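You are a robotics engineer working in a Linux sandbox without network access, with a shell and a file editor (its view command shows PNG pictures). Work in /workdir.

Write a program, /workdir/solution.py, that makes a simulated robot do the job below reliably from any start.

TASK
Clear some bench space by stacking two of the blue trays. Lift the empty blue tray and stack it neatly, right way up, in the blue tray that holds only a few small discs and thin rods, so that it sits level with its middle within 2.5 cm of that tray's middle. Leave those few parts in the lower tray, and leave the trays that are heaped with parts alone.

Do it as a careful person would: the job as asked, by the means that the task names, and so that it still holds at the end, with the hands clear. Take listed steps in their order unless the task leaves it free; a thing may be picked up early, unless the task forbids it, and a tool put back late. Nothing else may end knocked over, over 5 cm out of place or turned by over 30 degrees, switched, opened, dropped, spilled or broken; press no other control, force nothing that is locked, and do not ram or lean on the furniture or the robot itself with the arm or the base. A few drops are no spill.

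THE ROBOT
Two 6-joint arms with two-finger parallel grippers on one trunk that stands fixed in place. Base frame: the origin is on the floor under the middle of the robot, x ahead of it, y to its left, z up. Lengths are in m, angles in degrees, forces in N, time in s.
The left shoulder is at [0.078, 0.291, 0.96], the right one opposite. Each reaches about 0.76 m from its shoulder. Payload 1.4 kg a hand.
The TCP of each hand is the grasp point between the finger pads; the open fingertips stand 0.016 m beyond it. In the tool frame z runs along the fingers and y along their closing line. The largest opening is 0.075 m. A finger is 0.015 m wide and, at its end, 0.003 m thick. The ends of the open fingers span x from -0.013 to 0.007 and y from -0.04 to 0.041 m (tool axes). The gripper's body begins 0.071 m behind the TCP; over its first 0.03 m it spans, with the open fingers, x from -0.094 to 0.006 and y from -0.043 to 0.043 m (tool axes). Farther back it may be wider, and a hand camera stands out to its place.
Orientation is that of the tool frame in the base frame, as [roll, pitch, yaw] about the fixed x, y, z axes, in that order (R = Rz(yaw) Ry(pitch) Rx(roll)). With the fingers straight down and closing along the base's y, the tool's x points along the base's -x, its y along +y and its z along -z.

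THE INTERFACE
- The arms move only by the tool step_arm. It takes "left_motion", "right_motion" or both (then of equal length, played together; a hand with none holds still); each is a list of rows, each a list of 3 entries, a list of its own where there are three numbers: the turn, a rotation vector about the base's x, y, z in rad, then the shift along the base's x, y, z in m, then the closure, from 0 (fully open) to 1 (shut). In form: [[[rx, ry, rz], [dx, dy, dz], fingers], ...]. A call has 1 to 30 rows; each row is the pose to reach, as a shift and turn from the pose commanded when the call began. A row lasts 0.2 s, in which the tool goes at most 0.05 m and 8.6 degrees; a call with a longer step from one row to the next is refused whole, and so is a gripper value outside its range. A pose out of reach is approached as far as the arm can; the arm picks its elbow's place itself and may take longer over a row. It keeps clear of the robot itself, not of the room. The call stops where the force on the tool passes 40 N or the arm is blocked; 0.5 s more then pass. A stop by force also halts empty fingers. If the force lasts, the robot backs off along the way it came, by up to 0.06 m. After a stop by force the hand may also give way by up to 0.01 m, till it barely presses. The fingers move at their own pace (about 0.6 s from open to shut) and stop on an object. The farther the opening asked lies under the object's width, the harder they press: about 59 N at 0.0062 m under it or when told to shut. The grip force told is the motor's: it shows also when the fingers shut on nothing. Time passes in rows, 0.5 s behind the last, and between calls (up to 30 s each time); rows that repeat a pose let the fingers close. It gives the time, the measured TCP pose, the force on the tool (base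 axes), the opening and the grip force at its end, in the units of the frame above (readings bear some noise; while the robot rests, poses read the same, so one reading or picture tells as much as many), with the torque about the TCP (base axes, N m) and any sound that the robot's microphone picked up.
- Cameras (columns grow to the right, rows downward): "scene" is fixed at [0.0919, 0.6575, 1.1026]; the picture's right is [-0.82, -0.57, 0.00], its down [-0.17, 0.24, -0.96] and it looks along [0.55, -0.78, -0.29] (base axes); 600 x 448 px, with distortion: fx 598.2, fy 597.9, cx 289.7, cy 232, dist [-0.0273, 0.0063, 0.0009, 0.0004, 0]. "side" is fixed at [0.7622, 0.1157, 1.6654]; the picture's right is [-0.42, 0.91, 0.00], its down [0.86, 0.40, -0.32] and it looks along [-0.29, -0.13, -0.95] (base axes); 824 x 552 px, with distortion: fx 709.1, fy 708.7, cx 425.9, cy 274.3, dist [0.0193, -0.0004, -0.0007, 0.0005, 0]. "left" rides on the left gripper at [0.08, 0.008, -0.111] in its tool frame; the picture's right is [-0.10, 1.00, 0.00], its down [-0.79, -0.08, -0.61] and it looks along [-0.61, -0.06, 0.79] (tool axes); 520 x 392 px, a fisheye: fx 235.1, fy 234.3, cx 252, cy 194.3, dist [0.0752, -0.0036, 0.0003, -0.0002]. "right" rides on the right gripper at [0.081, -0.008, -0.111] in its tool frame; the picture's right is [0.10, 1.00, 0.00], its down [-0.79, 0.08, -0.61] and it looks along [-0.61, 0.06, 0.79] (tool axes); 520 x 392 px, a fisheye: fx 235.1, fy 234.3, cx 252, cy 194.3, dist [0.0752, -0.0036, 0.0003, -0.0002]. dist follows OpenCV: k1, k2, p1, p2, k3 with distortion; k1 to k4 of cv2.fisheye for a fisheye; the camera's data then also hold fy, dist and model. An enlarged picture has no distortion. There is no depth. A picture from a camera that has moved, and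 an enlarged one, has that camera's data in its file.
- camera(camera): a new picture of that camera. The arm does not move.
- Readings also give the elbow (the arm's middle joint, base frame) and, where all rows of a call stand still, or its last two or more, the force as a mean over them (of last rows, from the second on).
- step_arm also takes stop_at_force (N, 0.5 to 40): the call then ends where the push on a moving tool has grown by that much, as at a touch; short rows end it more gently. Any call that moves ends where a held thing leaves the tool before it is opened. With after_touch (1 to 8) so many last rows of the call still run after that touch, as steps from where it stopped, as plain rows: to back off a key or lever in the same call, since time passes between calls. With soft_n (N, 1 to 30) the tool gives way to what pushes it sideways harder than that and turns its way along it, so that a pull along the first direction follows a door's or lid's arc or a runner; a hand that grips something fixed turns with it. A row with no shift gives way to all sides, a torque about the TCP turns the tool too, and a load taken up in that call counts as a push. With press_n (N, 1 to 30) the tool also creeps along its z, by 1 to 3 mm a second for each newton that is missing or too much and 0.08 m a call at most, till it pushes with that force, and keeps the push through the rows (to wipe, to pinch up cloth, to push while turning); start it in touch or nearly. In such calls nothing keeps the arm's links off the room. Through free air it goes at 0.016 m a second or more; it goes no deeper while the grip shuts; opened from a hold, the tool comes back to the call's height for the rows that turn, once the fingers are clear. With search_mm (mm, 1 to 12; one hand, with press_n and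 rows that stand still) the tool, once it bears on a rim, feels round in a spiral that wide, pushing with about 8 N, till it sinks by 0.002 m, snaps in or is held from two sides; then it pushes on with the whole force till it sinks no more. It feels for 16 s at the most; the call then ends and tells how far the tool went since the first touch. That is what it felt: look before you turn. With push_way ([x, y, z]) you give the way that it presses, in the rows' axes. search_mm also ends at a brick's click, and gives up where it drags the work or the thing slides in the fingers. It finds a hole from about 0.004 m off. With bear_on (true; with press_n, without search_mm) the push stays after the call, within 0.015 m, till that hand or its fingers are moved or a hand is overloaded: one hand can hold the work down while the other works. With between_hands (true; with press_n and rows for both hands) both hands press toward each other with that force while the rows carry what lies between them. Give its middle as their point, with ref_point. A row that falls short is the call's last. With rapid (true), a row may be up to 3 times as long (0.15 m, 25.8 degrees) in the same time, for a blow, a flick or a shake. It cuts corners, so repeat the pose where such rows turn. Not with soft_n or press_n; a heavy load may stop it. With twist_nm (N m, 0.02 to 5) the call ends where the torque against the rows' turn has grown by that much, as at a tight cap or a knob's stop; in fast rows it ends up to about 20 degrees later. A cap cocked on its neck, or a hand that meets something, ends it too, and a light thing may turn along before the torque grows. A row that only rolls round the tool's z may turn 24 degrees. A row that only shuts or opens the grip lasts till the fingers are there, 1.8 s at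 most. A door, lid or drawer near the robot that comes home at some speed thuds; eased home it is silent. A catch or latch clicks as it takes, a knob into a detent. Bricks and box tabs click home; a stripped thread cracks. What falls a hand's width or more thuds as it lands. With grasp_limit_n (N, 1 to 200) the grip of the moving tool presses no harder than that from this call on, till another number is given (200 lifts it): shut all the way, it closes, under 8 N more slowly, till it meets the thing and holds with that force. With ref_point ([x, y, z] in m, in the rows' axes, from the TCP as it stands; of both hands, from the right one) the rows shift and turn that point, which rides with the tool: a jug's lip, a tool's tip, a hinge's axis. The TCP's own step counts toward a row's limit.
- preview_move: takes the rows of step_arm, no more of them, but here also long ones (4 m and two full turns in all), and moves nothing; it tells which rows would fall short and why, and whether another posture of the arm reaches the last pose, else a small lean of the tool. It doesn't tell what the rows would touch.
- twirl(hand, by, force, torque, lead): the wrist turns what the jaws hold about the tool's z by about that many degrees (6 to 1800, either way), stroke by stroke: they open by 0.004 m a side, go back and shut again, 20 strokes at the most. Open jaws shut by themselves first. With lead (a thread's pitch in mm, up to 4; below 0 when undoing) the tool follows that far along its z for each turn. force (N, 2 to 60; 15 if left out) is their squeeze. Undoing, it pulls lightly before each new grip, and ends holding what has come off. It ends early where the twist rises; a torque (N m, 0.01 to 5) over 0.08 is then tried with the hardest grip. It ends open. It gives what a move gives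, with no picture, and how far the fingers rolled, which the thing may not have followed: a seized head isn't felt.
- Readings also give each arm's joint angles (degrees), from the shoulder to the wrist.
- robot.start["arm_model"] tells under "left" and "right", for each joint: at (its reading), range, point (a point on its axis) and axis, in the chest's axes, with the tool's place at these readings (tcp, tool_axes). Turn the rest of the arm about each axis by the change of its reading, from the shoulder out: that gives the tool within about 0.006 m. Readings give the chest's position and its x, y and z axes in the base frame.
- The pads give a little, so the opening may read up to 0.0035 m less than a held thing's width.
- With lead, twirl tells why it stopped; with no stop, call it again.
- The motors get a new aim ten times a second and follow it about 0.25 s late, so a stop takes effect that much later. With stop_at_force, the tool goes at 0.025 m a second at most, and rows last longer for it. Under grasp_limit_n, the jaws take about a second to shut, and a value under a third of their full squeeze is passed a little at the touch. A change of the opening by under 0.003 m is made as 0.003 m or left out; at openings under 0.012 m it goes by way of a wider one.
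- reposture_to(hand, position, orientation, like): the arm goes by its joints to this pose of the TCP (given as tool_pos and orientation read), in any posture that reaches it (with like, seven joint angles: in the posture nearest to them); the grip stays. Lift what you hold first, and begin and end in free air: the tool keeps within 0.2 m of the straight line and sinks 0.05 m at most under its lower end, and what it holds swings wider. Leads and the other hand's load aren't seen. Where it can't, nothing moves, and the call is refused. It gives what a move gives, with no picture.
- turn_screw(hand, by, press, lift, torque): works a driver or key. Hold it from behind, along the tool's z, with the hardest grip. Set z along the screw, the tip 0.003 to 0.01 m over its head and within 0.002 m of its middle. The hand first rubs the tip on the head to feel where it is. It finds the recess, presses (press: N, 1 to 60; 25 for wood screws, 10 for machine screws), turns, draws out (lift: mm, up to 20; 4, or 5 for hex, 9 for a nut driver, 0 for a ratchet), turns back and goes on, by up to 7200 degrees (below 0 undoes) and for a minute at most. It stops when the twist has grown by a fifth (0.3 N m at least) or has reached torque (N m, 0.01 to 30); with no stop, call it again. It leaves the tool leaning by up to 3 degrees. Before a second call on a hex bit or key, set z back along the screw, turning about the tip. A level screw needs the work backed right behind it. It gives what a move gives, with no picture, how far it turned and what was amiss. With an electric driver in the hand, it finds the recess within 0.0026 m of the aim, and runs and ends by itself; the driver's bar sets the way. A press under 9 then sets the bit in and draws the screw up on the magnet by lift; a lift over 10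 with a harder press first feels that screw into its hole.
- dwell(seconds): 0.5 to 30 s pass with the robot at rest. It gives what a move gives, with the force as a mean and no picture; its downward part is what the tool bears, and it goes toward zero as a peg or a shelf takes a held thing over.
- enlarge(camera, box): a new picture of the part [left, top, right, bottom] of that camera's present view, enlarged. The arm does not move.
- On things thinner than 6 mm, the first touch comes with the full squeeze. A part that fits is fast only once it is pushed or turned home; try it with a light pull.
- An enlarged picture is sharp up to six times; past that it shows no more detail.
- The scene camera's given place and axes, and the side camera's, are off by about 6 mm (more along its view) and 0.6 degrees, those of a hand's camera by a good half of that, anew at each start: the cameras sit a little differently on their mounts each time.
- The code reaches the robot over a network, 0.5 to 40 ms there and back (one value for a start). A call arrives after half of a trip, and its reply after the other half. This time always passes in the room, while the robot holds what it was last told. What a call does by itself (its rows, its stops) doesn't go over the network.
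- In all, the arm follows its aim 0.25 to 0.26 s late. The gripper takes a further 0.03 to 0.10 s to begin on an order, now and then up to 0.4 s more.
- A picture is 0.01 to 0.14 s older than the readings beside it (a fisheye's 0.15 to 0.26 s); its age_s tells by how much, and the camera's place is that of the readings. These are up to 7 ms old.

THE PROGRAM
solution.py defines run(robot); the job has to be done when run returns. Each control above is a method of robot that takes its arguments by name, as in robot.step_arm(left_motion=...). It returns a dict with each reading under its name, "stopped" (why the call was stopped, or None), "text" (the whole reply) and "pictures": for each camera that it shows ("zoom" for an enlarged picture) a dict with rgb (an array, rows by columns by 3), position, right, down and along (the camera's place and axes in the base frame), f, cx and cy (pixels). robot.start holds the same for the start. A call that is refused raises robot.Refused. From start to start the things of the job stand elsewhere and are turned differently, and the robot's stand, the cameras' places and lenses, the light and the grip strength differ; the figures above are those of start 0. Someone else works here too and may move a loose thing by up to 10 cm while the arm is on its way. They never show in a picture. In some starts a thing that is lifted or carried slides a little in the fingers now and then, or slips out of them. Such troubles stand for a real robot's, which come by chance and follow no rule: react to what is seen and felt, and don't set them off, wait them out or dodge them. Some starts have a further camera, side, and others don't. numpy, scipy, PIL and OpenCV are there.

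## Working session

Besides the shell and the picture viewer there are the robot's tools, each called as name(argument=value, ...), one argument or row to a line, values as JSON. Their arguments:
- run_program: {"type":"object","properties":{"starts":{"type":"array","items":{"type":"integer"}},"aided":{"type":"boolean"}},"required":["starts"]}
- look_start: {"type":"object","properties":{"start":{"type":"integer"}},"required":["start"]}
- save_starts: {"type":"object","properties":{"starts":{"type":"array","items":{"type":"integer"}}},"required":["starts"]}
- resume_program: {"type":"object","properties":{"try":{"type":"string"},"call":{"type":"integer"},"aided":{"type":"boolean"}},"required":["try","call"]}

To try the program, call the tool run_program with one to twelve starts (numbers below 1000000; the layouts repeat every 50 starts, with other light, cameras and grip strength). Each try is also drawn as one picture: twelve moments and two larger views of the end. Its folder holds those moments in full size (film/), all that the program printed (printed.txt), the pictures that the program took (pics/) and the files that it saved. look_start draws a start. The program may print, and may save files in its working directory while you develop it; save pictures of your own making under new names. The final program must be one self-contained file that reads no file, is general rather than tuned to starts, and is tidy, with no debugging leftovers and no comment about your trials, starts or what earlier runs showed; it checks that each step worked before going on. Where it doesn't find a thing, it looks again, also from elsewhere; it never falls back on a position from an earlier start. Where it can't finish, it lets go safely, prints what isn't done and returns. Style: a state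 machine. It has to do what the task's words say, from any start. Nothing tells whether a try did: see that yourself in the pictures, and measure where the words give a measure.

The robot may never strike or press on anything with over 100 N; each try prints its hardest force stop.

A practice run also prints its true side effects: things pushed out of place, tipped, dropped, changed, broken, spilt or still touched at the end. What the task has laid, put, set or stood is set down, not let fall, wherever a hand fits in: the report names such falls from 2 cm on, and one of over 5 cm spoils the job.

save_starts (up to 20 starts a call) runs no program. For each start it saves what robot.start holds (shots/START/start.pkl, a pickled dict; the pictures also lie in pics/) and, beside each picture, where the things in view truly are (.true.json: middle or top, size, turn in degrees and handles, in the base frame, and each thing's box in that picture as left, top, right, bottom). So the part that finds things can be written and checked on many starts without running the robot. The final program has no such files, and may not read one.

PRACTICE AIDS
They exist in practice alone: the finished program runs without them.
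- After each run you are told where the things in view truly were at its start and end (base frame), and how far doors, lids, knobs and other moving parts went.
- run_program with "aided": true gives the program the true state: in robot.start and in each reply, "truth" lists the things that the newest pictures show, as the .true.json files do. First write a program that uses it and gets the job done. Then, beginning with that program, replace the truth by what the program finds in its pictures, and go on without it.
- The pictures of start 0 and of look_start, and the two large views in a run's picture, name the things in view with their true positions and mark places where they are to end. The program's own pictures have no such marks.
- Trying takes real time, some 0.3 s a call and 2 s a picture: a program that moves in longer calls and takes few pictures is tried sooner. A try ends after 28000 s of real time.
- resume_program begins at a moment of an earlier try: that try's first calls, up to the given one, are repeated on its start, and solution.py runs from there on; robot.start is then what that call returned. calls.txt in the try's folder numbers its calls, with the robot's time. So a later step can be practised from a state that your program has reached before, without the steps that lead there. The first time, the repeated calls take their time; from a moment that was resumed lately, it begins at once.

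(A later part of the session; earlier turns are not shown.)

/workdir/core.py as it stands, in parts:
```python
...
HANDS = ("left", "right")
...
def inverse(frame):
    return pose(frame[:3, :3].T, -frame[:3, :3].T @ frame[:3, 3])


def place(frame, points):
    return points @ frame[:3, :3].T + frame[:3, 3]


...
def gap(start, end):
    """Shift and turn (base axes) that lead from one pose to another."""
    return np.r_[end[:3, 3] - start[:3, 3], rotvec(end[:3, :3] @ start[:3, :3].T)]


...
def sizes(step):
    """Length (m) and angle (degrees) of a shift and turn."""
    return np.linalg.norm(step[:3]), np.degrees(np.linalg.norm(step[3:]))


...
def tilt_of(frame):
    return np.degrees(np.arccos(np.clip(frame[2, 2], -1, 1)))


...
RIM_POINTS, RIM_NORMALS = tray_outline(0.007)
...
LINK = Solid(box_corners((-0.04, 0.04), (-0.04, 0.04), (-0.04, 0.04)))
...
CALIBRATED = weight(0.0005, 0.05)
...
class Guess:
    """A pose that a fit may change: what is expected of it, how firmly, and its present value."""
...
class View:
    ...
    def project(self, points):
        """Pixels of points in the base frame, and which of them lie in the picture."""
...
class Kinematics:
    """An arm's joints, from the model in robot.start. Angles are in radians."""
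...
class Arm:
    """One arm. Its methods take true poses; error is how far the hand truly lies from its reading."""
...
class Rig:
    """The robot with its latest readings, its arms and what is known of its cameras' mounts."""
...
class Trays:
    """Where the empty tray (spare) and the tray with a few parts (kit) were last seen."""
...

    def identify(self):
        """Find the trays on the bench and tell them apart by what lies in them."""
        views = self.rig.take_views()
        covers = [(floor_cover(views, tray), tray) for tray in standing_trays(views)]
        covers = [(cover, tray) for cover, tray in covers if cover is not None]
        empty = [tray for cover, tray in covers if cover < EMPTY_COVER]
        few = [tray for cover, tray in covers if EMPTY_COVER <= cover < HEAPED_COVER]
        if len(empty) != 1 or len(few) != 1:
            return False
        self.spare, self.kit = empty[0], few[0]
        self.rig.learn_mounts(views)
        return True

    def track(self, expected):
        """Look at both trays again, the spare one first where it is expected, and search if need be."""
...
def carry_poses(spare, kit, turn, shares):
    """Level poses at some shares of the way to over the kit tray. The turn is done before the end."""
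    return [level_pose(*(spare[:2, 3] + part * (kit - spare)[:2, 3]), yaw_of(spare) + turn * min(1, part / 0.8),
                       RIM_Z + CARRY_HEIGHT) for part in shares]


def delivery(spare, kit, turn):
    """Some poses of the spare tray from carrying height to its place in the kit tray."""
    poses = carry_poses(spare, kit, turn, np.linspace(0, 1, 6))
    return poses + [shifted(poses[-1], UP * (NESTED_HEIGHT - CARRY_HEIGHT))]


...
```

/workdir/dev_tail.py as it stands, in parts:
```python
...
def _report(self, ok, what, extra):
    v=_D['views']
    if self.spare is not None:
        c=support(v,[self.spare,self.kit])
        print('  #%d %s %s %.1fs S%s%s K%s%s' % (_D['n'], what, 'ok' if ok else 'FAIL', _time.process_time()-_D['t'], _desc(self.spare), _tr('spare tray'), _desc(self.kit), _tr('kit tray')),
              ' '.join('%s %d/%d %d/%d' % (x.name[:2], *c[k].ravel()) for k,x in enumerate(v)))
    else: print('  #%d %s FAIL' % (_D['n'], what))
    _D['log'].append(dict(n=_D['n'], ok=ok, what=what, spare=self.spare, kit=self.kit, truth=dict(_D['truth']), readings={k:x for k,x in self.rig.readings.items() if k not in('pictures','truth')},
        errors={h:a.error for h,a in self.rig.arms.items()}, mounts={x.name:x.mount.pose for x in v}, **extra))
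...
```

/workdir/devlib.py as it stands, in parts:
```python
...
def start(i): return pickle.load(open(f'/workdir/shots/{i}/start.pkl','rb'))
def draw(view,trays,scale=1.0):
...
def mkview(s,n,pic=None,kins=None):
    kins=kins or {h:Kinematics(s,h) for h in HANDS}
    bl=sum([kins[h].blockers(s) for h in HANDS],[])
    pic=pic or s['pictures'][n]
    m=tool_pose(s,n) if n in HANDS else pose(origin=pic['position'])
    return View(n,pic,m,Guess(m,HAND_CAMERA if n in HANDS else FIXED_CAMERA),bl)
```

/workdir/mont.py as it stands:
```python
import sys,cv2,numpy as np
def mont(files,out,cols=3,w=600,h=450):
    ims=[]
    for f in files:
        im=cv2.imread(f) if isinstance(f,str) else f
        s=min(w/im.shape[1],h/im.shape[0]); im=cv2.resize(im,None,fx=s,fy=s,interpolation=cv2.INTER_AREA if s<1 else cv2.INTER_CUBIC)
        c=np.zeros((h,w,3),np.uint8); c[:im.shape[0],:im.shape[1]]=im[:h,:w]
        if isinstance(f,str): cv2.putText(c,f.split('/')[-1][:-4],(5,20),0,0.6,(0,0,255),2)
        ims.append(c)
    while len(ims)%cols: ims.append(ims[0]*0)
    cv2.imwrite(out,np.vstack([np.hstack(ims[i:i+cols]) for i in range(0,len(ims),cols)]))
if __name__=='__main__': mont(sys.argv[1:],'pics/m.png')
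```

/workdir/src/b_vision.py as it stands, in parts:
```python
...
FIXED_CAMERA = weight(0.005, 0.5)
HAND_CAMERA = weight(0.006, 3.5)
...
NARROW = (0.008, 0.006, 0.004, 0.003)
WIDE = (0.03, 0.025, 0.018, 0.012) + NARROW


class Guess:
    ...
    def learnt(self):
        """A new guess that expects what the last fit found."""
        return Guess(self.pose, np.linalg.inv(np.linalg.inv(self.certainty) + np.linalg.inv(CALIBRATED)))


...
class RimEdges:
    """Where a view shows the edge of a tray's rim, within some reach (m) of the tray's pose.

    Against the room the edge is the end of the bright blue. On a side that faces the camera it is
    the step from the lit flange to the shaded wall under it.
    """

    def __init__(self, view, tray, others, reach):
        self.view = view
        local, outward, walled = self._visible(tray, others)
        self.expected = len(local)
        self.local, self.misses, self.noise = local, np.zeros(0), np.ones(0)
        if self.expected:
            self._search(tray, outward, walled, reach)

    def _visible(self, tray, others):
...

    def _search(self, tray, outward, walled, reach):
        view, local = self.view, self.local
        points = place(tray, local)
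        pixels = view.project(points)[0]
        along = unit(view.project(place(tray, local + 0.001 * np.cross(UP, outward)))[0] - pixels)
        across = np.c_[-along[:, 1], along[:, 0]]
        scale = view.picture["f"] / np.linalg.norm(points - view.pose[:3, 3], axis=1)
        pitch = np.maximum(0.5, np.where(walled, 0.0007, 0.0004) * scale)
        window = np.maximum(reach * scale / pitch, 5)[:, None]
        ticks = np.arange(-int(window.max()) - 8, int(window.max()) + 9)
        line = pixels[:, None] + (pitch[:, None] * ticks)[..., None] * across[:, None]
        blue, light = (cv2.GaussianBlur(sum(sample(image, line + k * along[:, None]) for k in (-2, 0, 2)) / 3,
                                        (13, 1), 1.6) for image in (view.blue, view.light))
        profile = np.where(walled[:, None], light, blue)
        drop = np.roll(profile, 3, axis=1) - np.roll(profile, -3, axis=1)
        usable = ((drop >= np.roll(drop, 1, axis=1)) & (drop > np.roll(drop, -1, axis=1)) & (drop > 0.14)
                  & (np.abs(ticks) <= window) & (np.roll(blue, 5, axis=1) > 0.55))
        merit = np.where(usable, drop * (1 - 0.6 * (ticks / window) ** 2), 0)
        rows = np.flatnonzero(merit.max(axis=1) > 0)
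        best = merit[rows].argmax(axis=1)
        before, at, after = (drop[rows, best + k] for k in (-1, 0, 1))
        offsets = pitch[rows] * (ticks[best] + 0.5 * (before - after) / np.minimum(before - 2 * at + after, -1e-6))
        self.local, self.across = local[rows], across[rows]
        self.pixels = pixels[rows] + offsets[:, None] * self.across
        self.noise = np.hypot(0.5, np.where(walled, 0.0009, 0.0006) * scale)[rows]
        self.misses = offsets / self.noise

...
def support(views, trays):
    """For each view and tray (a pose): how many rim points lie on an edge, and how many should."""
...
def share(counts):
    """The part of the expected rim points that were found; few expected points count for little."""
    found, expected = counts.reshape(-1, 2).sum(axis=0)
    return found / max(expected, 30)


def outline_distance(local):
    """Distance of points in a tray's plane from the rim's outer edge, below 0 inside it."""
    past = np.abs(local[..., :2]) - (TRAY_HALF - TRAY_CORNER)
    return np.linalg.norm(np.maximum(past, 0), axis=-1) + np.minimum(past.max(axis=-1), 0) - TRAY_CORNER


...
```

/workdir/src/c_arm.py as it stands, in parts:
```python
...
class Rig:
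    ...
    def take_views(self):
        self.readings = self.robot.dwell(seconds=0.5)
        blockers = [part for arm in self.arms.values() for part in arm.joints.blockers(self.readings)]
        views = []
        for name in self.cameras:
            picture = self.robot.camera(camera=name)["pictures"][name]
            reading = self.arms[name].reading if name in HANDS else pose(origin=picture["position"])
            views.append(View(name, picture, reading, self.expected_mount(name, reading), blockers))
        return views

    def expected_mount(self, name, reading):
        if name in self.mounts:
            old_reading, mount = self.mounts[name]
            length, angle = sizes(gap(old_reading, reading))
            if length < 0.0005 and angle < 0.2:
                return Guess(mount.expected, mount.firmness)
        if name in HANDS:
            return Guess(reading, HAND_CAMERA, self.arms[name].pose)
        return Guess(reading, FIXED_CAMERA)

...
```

```bash
cd /workdir && cat runs/009_start0/printed.txt | head -12
```

```text
OFF (0, 0) above [ 0.2 -0.7 74.4  0.1 -0.  -0.3] true rel [ 1.  1. 42.] tilt 0 kit [0.504, 0.182] -39.0
    down [ 0.3 -0.6 29.6  0.1 -0.  -0.1] true rel [-1.  1. 29.] tilt 0 kit [0.504, 0.182] -39.0 [-3.2, -2.1, 0.6]
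OFF (0.003, 0) above [ 3.2 -1.5 38.5  0.3  0.   0. ] true rel [ 2.  3. 40.] tilt 0 kit [0.504, 0.182] -39.0
    down [ 2.6 -0.6 34.1 -0.5  0.1 -0.1] true rel [ 1.  2. 35.] tilt 1 kit [0.504, 0.182] -39.0 [-0.4, -0.3, 1.3]
OFF (-0.003, 0) above [ 2.6 -0.6 34.1 -0.5  0.1 -0.1] true rel [-3.  2. 44.] tilt 0 kit [0.503, 0.181] -39.0
    down [-0.1  0.2 30.1 -0.5 -0.2  0.3] true rel [-1.  0. 33.] tilt 1 kit [0.503, 0.181] -39.0 [-3.0, -1.8, 0.0]
OFF (0.005, 0) above [ 4.8 -2.3 42.1  0.1  0.2 -0.1] true rel [ 4. -2. 44.] tilt 0 kit [0.503, 0.178] -39.0
    down [ 5.4 -1.6 34.2 -0.7 -0.4 -0.1] true rel [ 5. -2. 34.] tilt 1 kit [0.503, 0.178] -39.0 [-2.6, -1.4, -0.2]
OFF (-0.005, 0) above [ 5.4 -1.6 34.2 -0.7 -0.4 -0.1] true rel [-6.  0. 40.] tilt 0 kit [0.502, 0.177] -39.0
    down [ 5.4 -1.6 34.2 -0.7 -0.4 -0.1] true rel [-5. -3. 34.] tilt 1 kit [0.502, 0.177] -39.0 [-1.6, -0.7, 0.7]
OFF (0.008, 0) above [ 7.9 -1.1 46.7 -0.4 -0.2 -0.1] true rel [ 7. -1. 48.] tilt 0 kit [0.502, 0.177] -39.0
    down [ 5.   0.9 33.9 -0.6 -0.2 -0.6] true rel [ 4. -2. 34.] tilt 1 kit [0.502, 0.177] -39.0 [-1.5, -2.4, 1.8]
```

```bash
cd /workdir && cat > replay.py <<'EOF'
from devlib import *
from mont import mont
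class Run:
    def __init__(s,d):
        s.d=d if '/' in d else 'runs/'+d
        L=pickle.load(open(s.d+'/log.pkl','rb')); s.log={e['n']:e for e in L['log']}; s.start=L['start']
        s.names=list(L['log'][0]['mounts'])
        s.files={n:[f for f in sorted(glob.glob(f'{s.d}/pics/*_{n}.png'),key=lambda f:int(os.path.basename(f).split('_')[0])) if not os.path.basename(f).startswith('000_')] for n in s.names}
        s.kins={h:Kinematics(s.start,h) for h in HANDS}
    def pic(s,n,name):
        f=s.files[name][n-1]; j=json.load(open(f[:-4]+'.json')); j=dict(j); j['rgb']=cv2.imread(f)[...,::-1].copy()
        if 'f' not in j: j['f']=j['fx']
        return j
    def views(s,n,names=None,after=True):
        e=s.log[n]; vs=[mkview(e['readings'],k,s.pic(n,k),s.kins) for k in names or s.names]
        if after:
            for v in vs: v.mount=Guess(e['mounts'][v.name],CALIBRATED)
        return vs
    def rig(s,n,names=None):
        e=s.log[n]; r=Rig.__new__(Rig); r.readings=dict(e['readings'],arm_model=s.start['arm_model'])
        r.arms={h:Arm(r,h) for h in HANDS}; r.cameras=names or s.names
        for h in HANDS: r.arms[h].error=e['old_errors'][h]
        r.mounts={k:(a,Guess(b,c)) for k,(a,b,c) in e['old_mounts'].items()}
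        class Rob:
            n=None
            def dwell(_,seconds): return s.log[_.n]['readings']
            def camera(_,camera): return {'pictures':{camera:s.pic(_.n,camera)}}
        r.robot=Rob(); r.robot.n=n
        return r
def crop(view,im,T,scale,pad=25):
    px,ok=view.project(place(T,RIM_POINTS))
    if not ok.any(): return im
    lo=np.maximum((px[ok].min(0)-pad)*scale,0).astype(int); hi=((px[ok].max(0)+pad)*scale).astype(int)
    return im[lo[1]:hi[1],lo[0]:hi[0]]
if __name__=='__main__':
    ims=[]
    for a in sys.argv[1:]:
        d,n=a.split(':'); R=Run(d); n=int(n); e=R.log[n]
        for v in R.views(n): ims.append(crop(v,draw(v,[e['spare'],e['kit']],3),e['kit'],3,20))
    mont(ims,'pics/m.png',cols=len(R.names),w=480,h=360)
EOF
cat runs/005_start0/pics/098_scene.json | tr -d ' \n' | cut -c1-500; echo; python replay.py 005_start0:9 005_start0:10 005_start0:13 005_start8:10
```

```text
{"position":[0.0919,0.6575,1.1026],"right":[-0.8192,-0.5736,0.0],"down":[-0.1677,0.2396,-0.9563],"along":[0.5485,-0.7833,-0.2925],"f":598.2,"cx":289.7,"cy":232.0,"fy":597.9,"dist":[-0.0273,0.0063,0.0009,0.0004,0],"model":"radial","age_s":0.07}
```

View /workdir/pics/m.png

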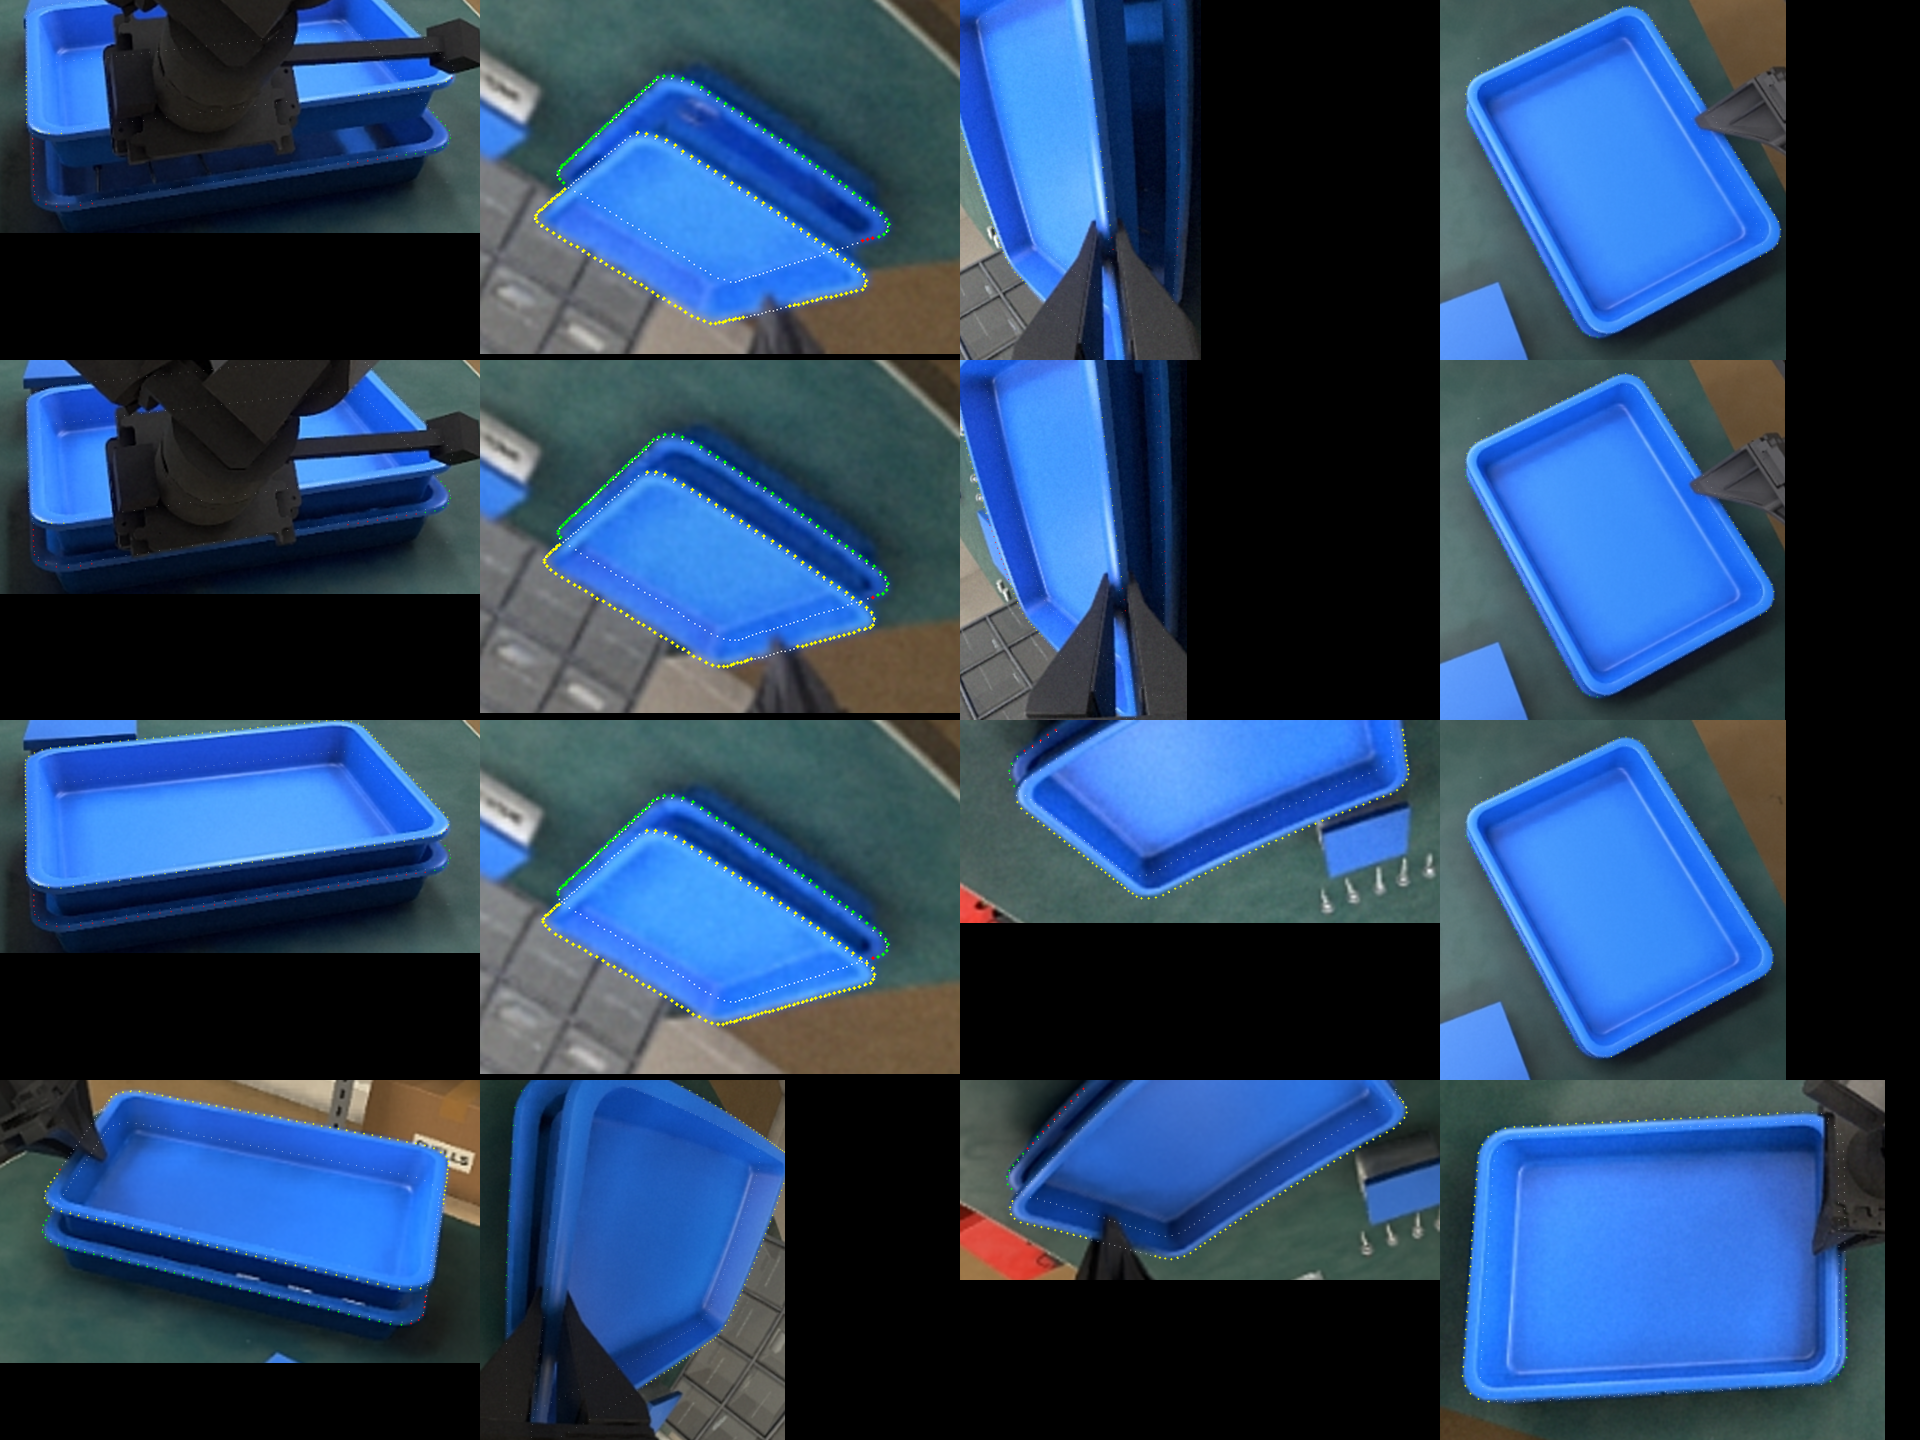

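```bash
cd /workdir && python - <<'EOF'
p='src/b_vision.py'; s=open(p).read()
s=s.replace('''    the step from the lit flange to the shaded wall under it.
    """''','''    the step from the lit flange to the shaded wall under it. Under another tray both are fainter.
    """''')
s=s.replace('''            self._search(tray, outward, walled, reach)
''','''            self._search(tray, outward, walled, self._lighting(place(tray, local), others), reach)

    @staticmethod
    def _lighting(points, others):
        lighting = np.ones((len(points), 1))
        for other in others:
            local = place(inverse(other), points)
            lighting[(local[:, 2] < -0.01) & (outline_distance(local) < 0.06)] = SHADE
        return lighting
''')
s=s.replace("def _search(self, tray, outward, walled, reach):","def _search(self, tray, outward, walled, lighting, reach):")
s=s.replace("(drop > 0.14)\n","(drop > 0.14 * lighting)\n").replace("(np.roll(blue, 5, axis=1) > 0.55))","(np.roll(blue, 5, axis=1) > 0.55 * lighting))")
s=s.replace("WIDE = (0.03, 0.025, 0.018, 0.012) + NARROW\n","WIDE = (0.03, 0.025, 0.018, 0.012) + NARROW\nSHADE = 0.35\n")
open(p,'w').write(s)
p='src/c_arm.py'; s=open(p).read()
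old=s[s.index("    def expected_mount(self"):]
new='''    def _calibrated(self, name, reading):
        """Whether a camera has stood still since its mount's true pose was learnt."""
        length, angle = sizes(gap(self.mounts[name][0], reading)) if name in self.mounts else (1, 1)
        return length < 0.0005 and angle < 0.2

    def _expected_mount(self, name, reading):
        if self._calibrated(name, reading):
            return copy(self.mounts[name][1])
        return Guess(reading, HAND_CAMERA, self.arms[name].pose) if name in HANDS else Guess(reading, FIXED_CAMERA)

    def learn_mounts(self, views):
        for view in views:
            if not self._calibrated(view.name, view.mount_reading):
                self.mounts[view.name] = view.mount_reading, view.mount.learnt()
            if view.name in HANDS:
                self.arms[view.name].error = gap(view.mount_reading, view.mount.pose)
'''
s=s.replace(old,new).replace("self.expected_mount(name, reading)","self._expected_mount(name, reading)")
open(p,'w').write(s)
EOF
cat > t7.py <<'EOF'
from replay import *
def rel_true(e):
    s,k=e['truth']['spare tray'],e['truth']['kit tray']
    return (np.array(s['centre'])-k['centre'])*1000, s['tilt']
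def replay(d,names=None,verbose=True):
    R=Run(d); out=[]
    rig=R.rig(1,names); T=Trays(rig)
    for n,e in R.log.items():
        rig.robot.n=n; t=time.time()
        vs=[]
        tv=Rig.take_views
        def tk(self): vs[:]=tv(self); return vs
        Rig.take_views=tk
        ok=T.identify() if e['what']=='identify' else T.track(*e['args'])
        Rig.take_views=tv
        t=time.time()-t
        if T.spare is None: print(n,'FAIL'); continue
        c=support(vs,[T.spare,T.kit]); r,tl=rel_true(e); est=(T.spare-T.kit)[:3,3]*1000
        out.append((ok,np.linalg.norm(r[:2])<30 and r[2]<50,*(est-r),tilt_of(T.spare)-tl,share(c[:,0]),share(c[:,1])))
        if verbose or not ok: print(d,n,'ok' if ok else 'FAIL','%.1fs'%t,'rel',r.round(0),tl,'err',(est-r).round(1),'tilt %.1f'%tilt_of(T.spare),' '.join('%s %d/%d %d/%d' % (x.name[:2], *c[k].ravel()) for k,x in enumerate(vs)))
    return np.array(out,float)
if __name__=='__main__':
    a=sys.argv[1:]; names=None; q='-q' in a
    if '-n' in a: names=['scene','right','left']
    for d in a:
        if d[0]!='-':
            o=replay(d,names,not q); near=o[:,1]>0
            if q: print(d,'ok %d/%d'%(o[:,0].sum(),len(o)),'near: max|err|',np.abs(o[near,2:6]).max(0).round(1) if near.any() else None,'mean',o[near,2:5].mean(0).round(1) if near.any() else None,'min share',o[:,6:].min(0).round(2),'far max',np.abs(o[~near,2:6]).max(0).round(1))
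EOF
python t7.py 005_start0 005_start8 | cut -c11- | awk '$1>=7'; python t7.py -n -q 005_start0 005_start8
```

```text
 7 ok 0.2s rel [  61. -156.   84.] 1 err [1.6 1.8 0.3] tilt 0.6 sc 63/65 136/136 ri 105/106 68/68 le 60/63 38/38 si 97/100 60/60
 8 ok 0.2s rel [-3. -4. 73.] 1 err [0.6 0.2 2.3] tilt 0.7 sc 30/31 69/72 ri 108/110 82/82 le 62/65 26/26 si 67/67 44/44
 9 ok 0.2s rel [-1. -1. 50.] 1 err [ 0.3 -0.3  2.6] tilt 0.6 sc 14/15 32/35 ri 103/103 76/76 le 59/61 20/20 si 65/65 40/40
 10 ok 0.2s rel [-1. -1. 31.] 1 err [0.3 0.1 3.2] tilt 0.5 sc 3/3 25/29 ri 97/97 73/73 le 47/62 16/16 si 64/64 38/39
 11 ok 0.2s rel [ 1. -1. 28.] 1 err [0.2 0.  3.1] tilt 1.2 sc 3/3 25/28 ri 97/97 71/72 le 49/64 15/15 si 64/64 2/3
 12 ok 2.0s rel [ 1. -1. 28.] 1 err [ 0.7 -0.8  1.9] tilt 0.9 sc 3/3 27/27 ri 97/97 70/71 le 58/68 14/23 si 63/63 0/0
 13 ok 0.4s rel [ 1. -1. 28.] 1 err [-0.2 -0.5  2.4] tilt 1.2 sc 117/118 50/50 ri 108/108 71/72 le 38/71 0/2 si 72/72 11/12
 7 ok 0.2s rel [  98. -144.   77.] 2 err [-1.5  1.3  0.4] tilt 1.9 sc 75/75 78/78 ri 74/78 7/7 le 123/123 79/86 si 74/81 94/94
 8 ok 0.2s rel [ 0. -1. 69.] 1 err [ 0.  -0.4  1. ] tilt 0.7 sc 116/117 63/63 ri 81/83 23/23 le 77/78 24/24 si 66/66 51/51
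 9 ok 0.2s rel [-1.  0. 48.] 0 err [ 0.2 -0.6  1. ] tilt 0.1 sc 115/117 56/56 ri 83/83 18/18 le 70/70 20/20 si 65/65 24/30
 10 ok 0.2s rel [-1.  1. 30.] 1 err [ 0.5 -1.2  1.5] tilt 0.6 sc 99/100 49/49 ri 83/83 15/15 le 63/63 18/18 si 65/65 14/14
 11 ok 0.2s rel [ 0.  0. 28.] 1 err [ 0.3 -0.   1.8] tilt 0.7 sc 115/117 48/48 ri 83/83 15/15 le 64/64 17/17 si 65/65 16/16
 12 ok 0.2s rel [ 0.  1. 28.] 1 err [ 0.3 -0.9  1. ] tilt 0.7 sc 111/112 48/48 ri 76/76 13/13 le 63/64 17/17 si 65/65 16/16
 13 ok 0.4s rel [ 0.  1. 28.] 1 err [ 0.2 -0.8  1.7] tilt 0.7 sc 135/135 49/49 ri 107/107 39/39 le 76/76 17/17 si 71/71 31/31
005_start0 ok 13/13 near: max|err| [32.3 25.7 30.   2.2] mean [ 7.2  6.4 -6.7] min share [0.88 0.68] far max [8.8 6.2 5.7 1.6]
005_start8 ok 13/13 near: max|err| [1.1 1.7 2.2 0.5] mean [ 0.8 -1.2  1.7] min share [0.95 0.95] far max [2.  3.9 1.  0.4]
```

```bash
cd /workdir && python t7.py -n 005_start0 | cut -c11-
```

```text
 1 ok 1.5s rel [ 123. -307.    0.] 0 err [1.7 4.9 1.3] tilt 0.1 sc 136/136 136/136 ri 122/122 136/136 le 136/136 99/99
 2 ok 0.1s rel [ 123. -307.    0.] 0 err [3.7 2.5 0.9] tilt 0.2 sc 108/108 136/136 ri 123/123 66/66 le 94/95 24/24
 3 ok 0.1s rel [ 123. -307.    0.] 0 err [3.7 2.5 0.9] tilt 0.1 sc 102/102 136/136 ri 112/112 69/69 le 82/82 19/19
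 4 ok 0.1s rel [ 123. -307.    0.] 0 err [3.3 2.6 0.9] tilt 0.1 sc 90/90 136/136 ri 99/99 79/79 le 68/68 8/9
 5 ok 0.8s rel [ 117. -303.   39.] 18 err [8.8 1.6 5.7] tilt 16.4 sc 0/0 136/136 ri 98/106 105/105 le 60/60 26/26
 6 ok 0.1s rel [ 122. -311.   69.] 1 err [3.1 6.2 5.1] tilt 1.0 sc 60/75 136/136 ri 106/119 82/84 le 59/62 15/15
 7 ok 0.1s rel [  61. -156.   84.] 1 err [2.5 3.2 3.1] tilt 2.0 sc 52/60 136/136 ri 105/106 66/67 le 61/64 38/38
 8 ok 0.1s rel [-3. -4. 73.] 1 err [ 1.7 -1.   2.7] tilt 0.5 sc 31/32 69/72 ri 106/110 81/81 le 62/65 26/26
 9 ok 0.1s rel [-1. -1. 50.] 1 err [-1.5 -5.3  4. ] tilt 1.9 sc 14/14 45/47 ri 104/104 75/75 le 60/61 20/20
 10 ok 0.1s rel [-1. -1. 31.] 1 err [-1.2 -5.   5. ] tilt 1.7 sc 1/2 38/41 ri 98/98 72/72 le 51/65 16/16
 11 ok 0.1s rel [ 1. -1. 28.] 1 err [-2.6 -6.4  5.6] tilt 2.4 sc 0/2 35/40 ri 99/99 71/71 le 51/65 16/16
 12 ok 1.3s rel [ 1. -1. 28.] 1 err [ 32.3  25.7 -30. ] tilt 0.6 sc 15/15 0/15 ri 71/72 52/65 le 8/10 25/33
 13 ok 0.3s rel [ 1. -1. 28.] 1 err [  9.2  23.  -17.9] tilt 3.2 sc 89/109 29/32 ri 104/104 67/71 le 36/45 22/33
```

```bash
cd /workdir && cat > t8.py <<'EOF'
from replay import *
ims=[]
for d,n,name in [('005_start0',10,'scene'),('005_start0',5,'scene'),('005_start0',3,'scene'),('005_start0',10,'side')]:
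    R=Run(d); e=R.log[n]; v=R.views(n,[name])[0]
    im=draw(v,[e['spare'],e['kit']],1.0)
    for hand,solid,frame in v.blockers:
        px,ok=v.project(place(frame,solid.corners))
        if (place(inverse(v.pose),place(frame,solid.corners))[:,2]>0.05).all() and np.abs(px).max()<3000:
            cv2.polylines(im,[cv2.convexHull(px.astype(np.int32))],True,(0,140,255) if solid is LINK else (255,255,0),1)
    ims.append(im)
mont(ims,'pics/m.png',cols=2,w=600,h=448)
EOF
python t8.py; cat runs/003_start0/pics/*zoom*.json | tr -d ' \n' | cut -c1-600; python -c "
import cv2,glob
print([cv2.imread(f).shape for f in glob.glob('/workdir/runs/003_start0/pics/*zoom*.png')])"
```

```text
{"position":[0.0919,0.6575,1.1026],"right":[-0.8192,-0.5736,0.0],"down":[-0.1677,0.2396,-0.9563],"along":[0.5485,-0.7833,-0.2925],"f":2963.4,"cx":-48.7,"cy":34.8,"age_s":0.087}{"position":[0.0919,0.6575,1.1026],"right":[-0.8192,-0.5736,0.0],"down":[-0.1677,0.2396,-0.9563],"along":[0.5485,-0.7833,-0.2925],"f":2941.4,"cx":940.4,"cy":-532.0,"age_s":0.107}{"position":[0.7622,0.1157,1.6654],"right":[-0.418,0.9084,0.0],"down":[0.8615,0.3964,-0.3174],"along":[-0.2884,-0.1327,-0.9483],"f":3894.4,"cx":1321.7,"cy":408.1,"age_s":0.093}{"position":[0.7622,0.1157,1.6654],"right":[-0.418,0.9084,0.0],"down":
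[(549, 824, 3), (447, 600, 3), (549, 824, 3), (447, 600, 3)]
```

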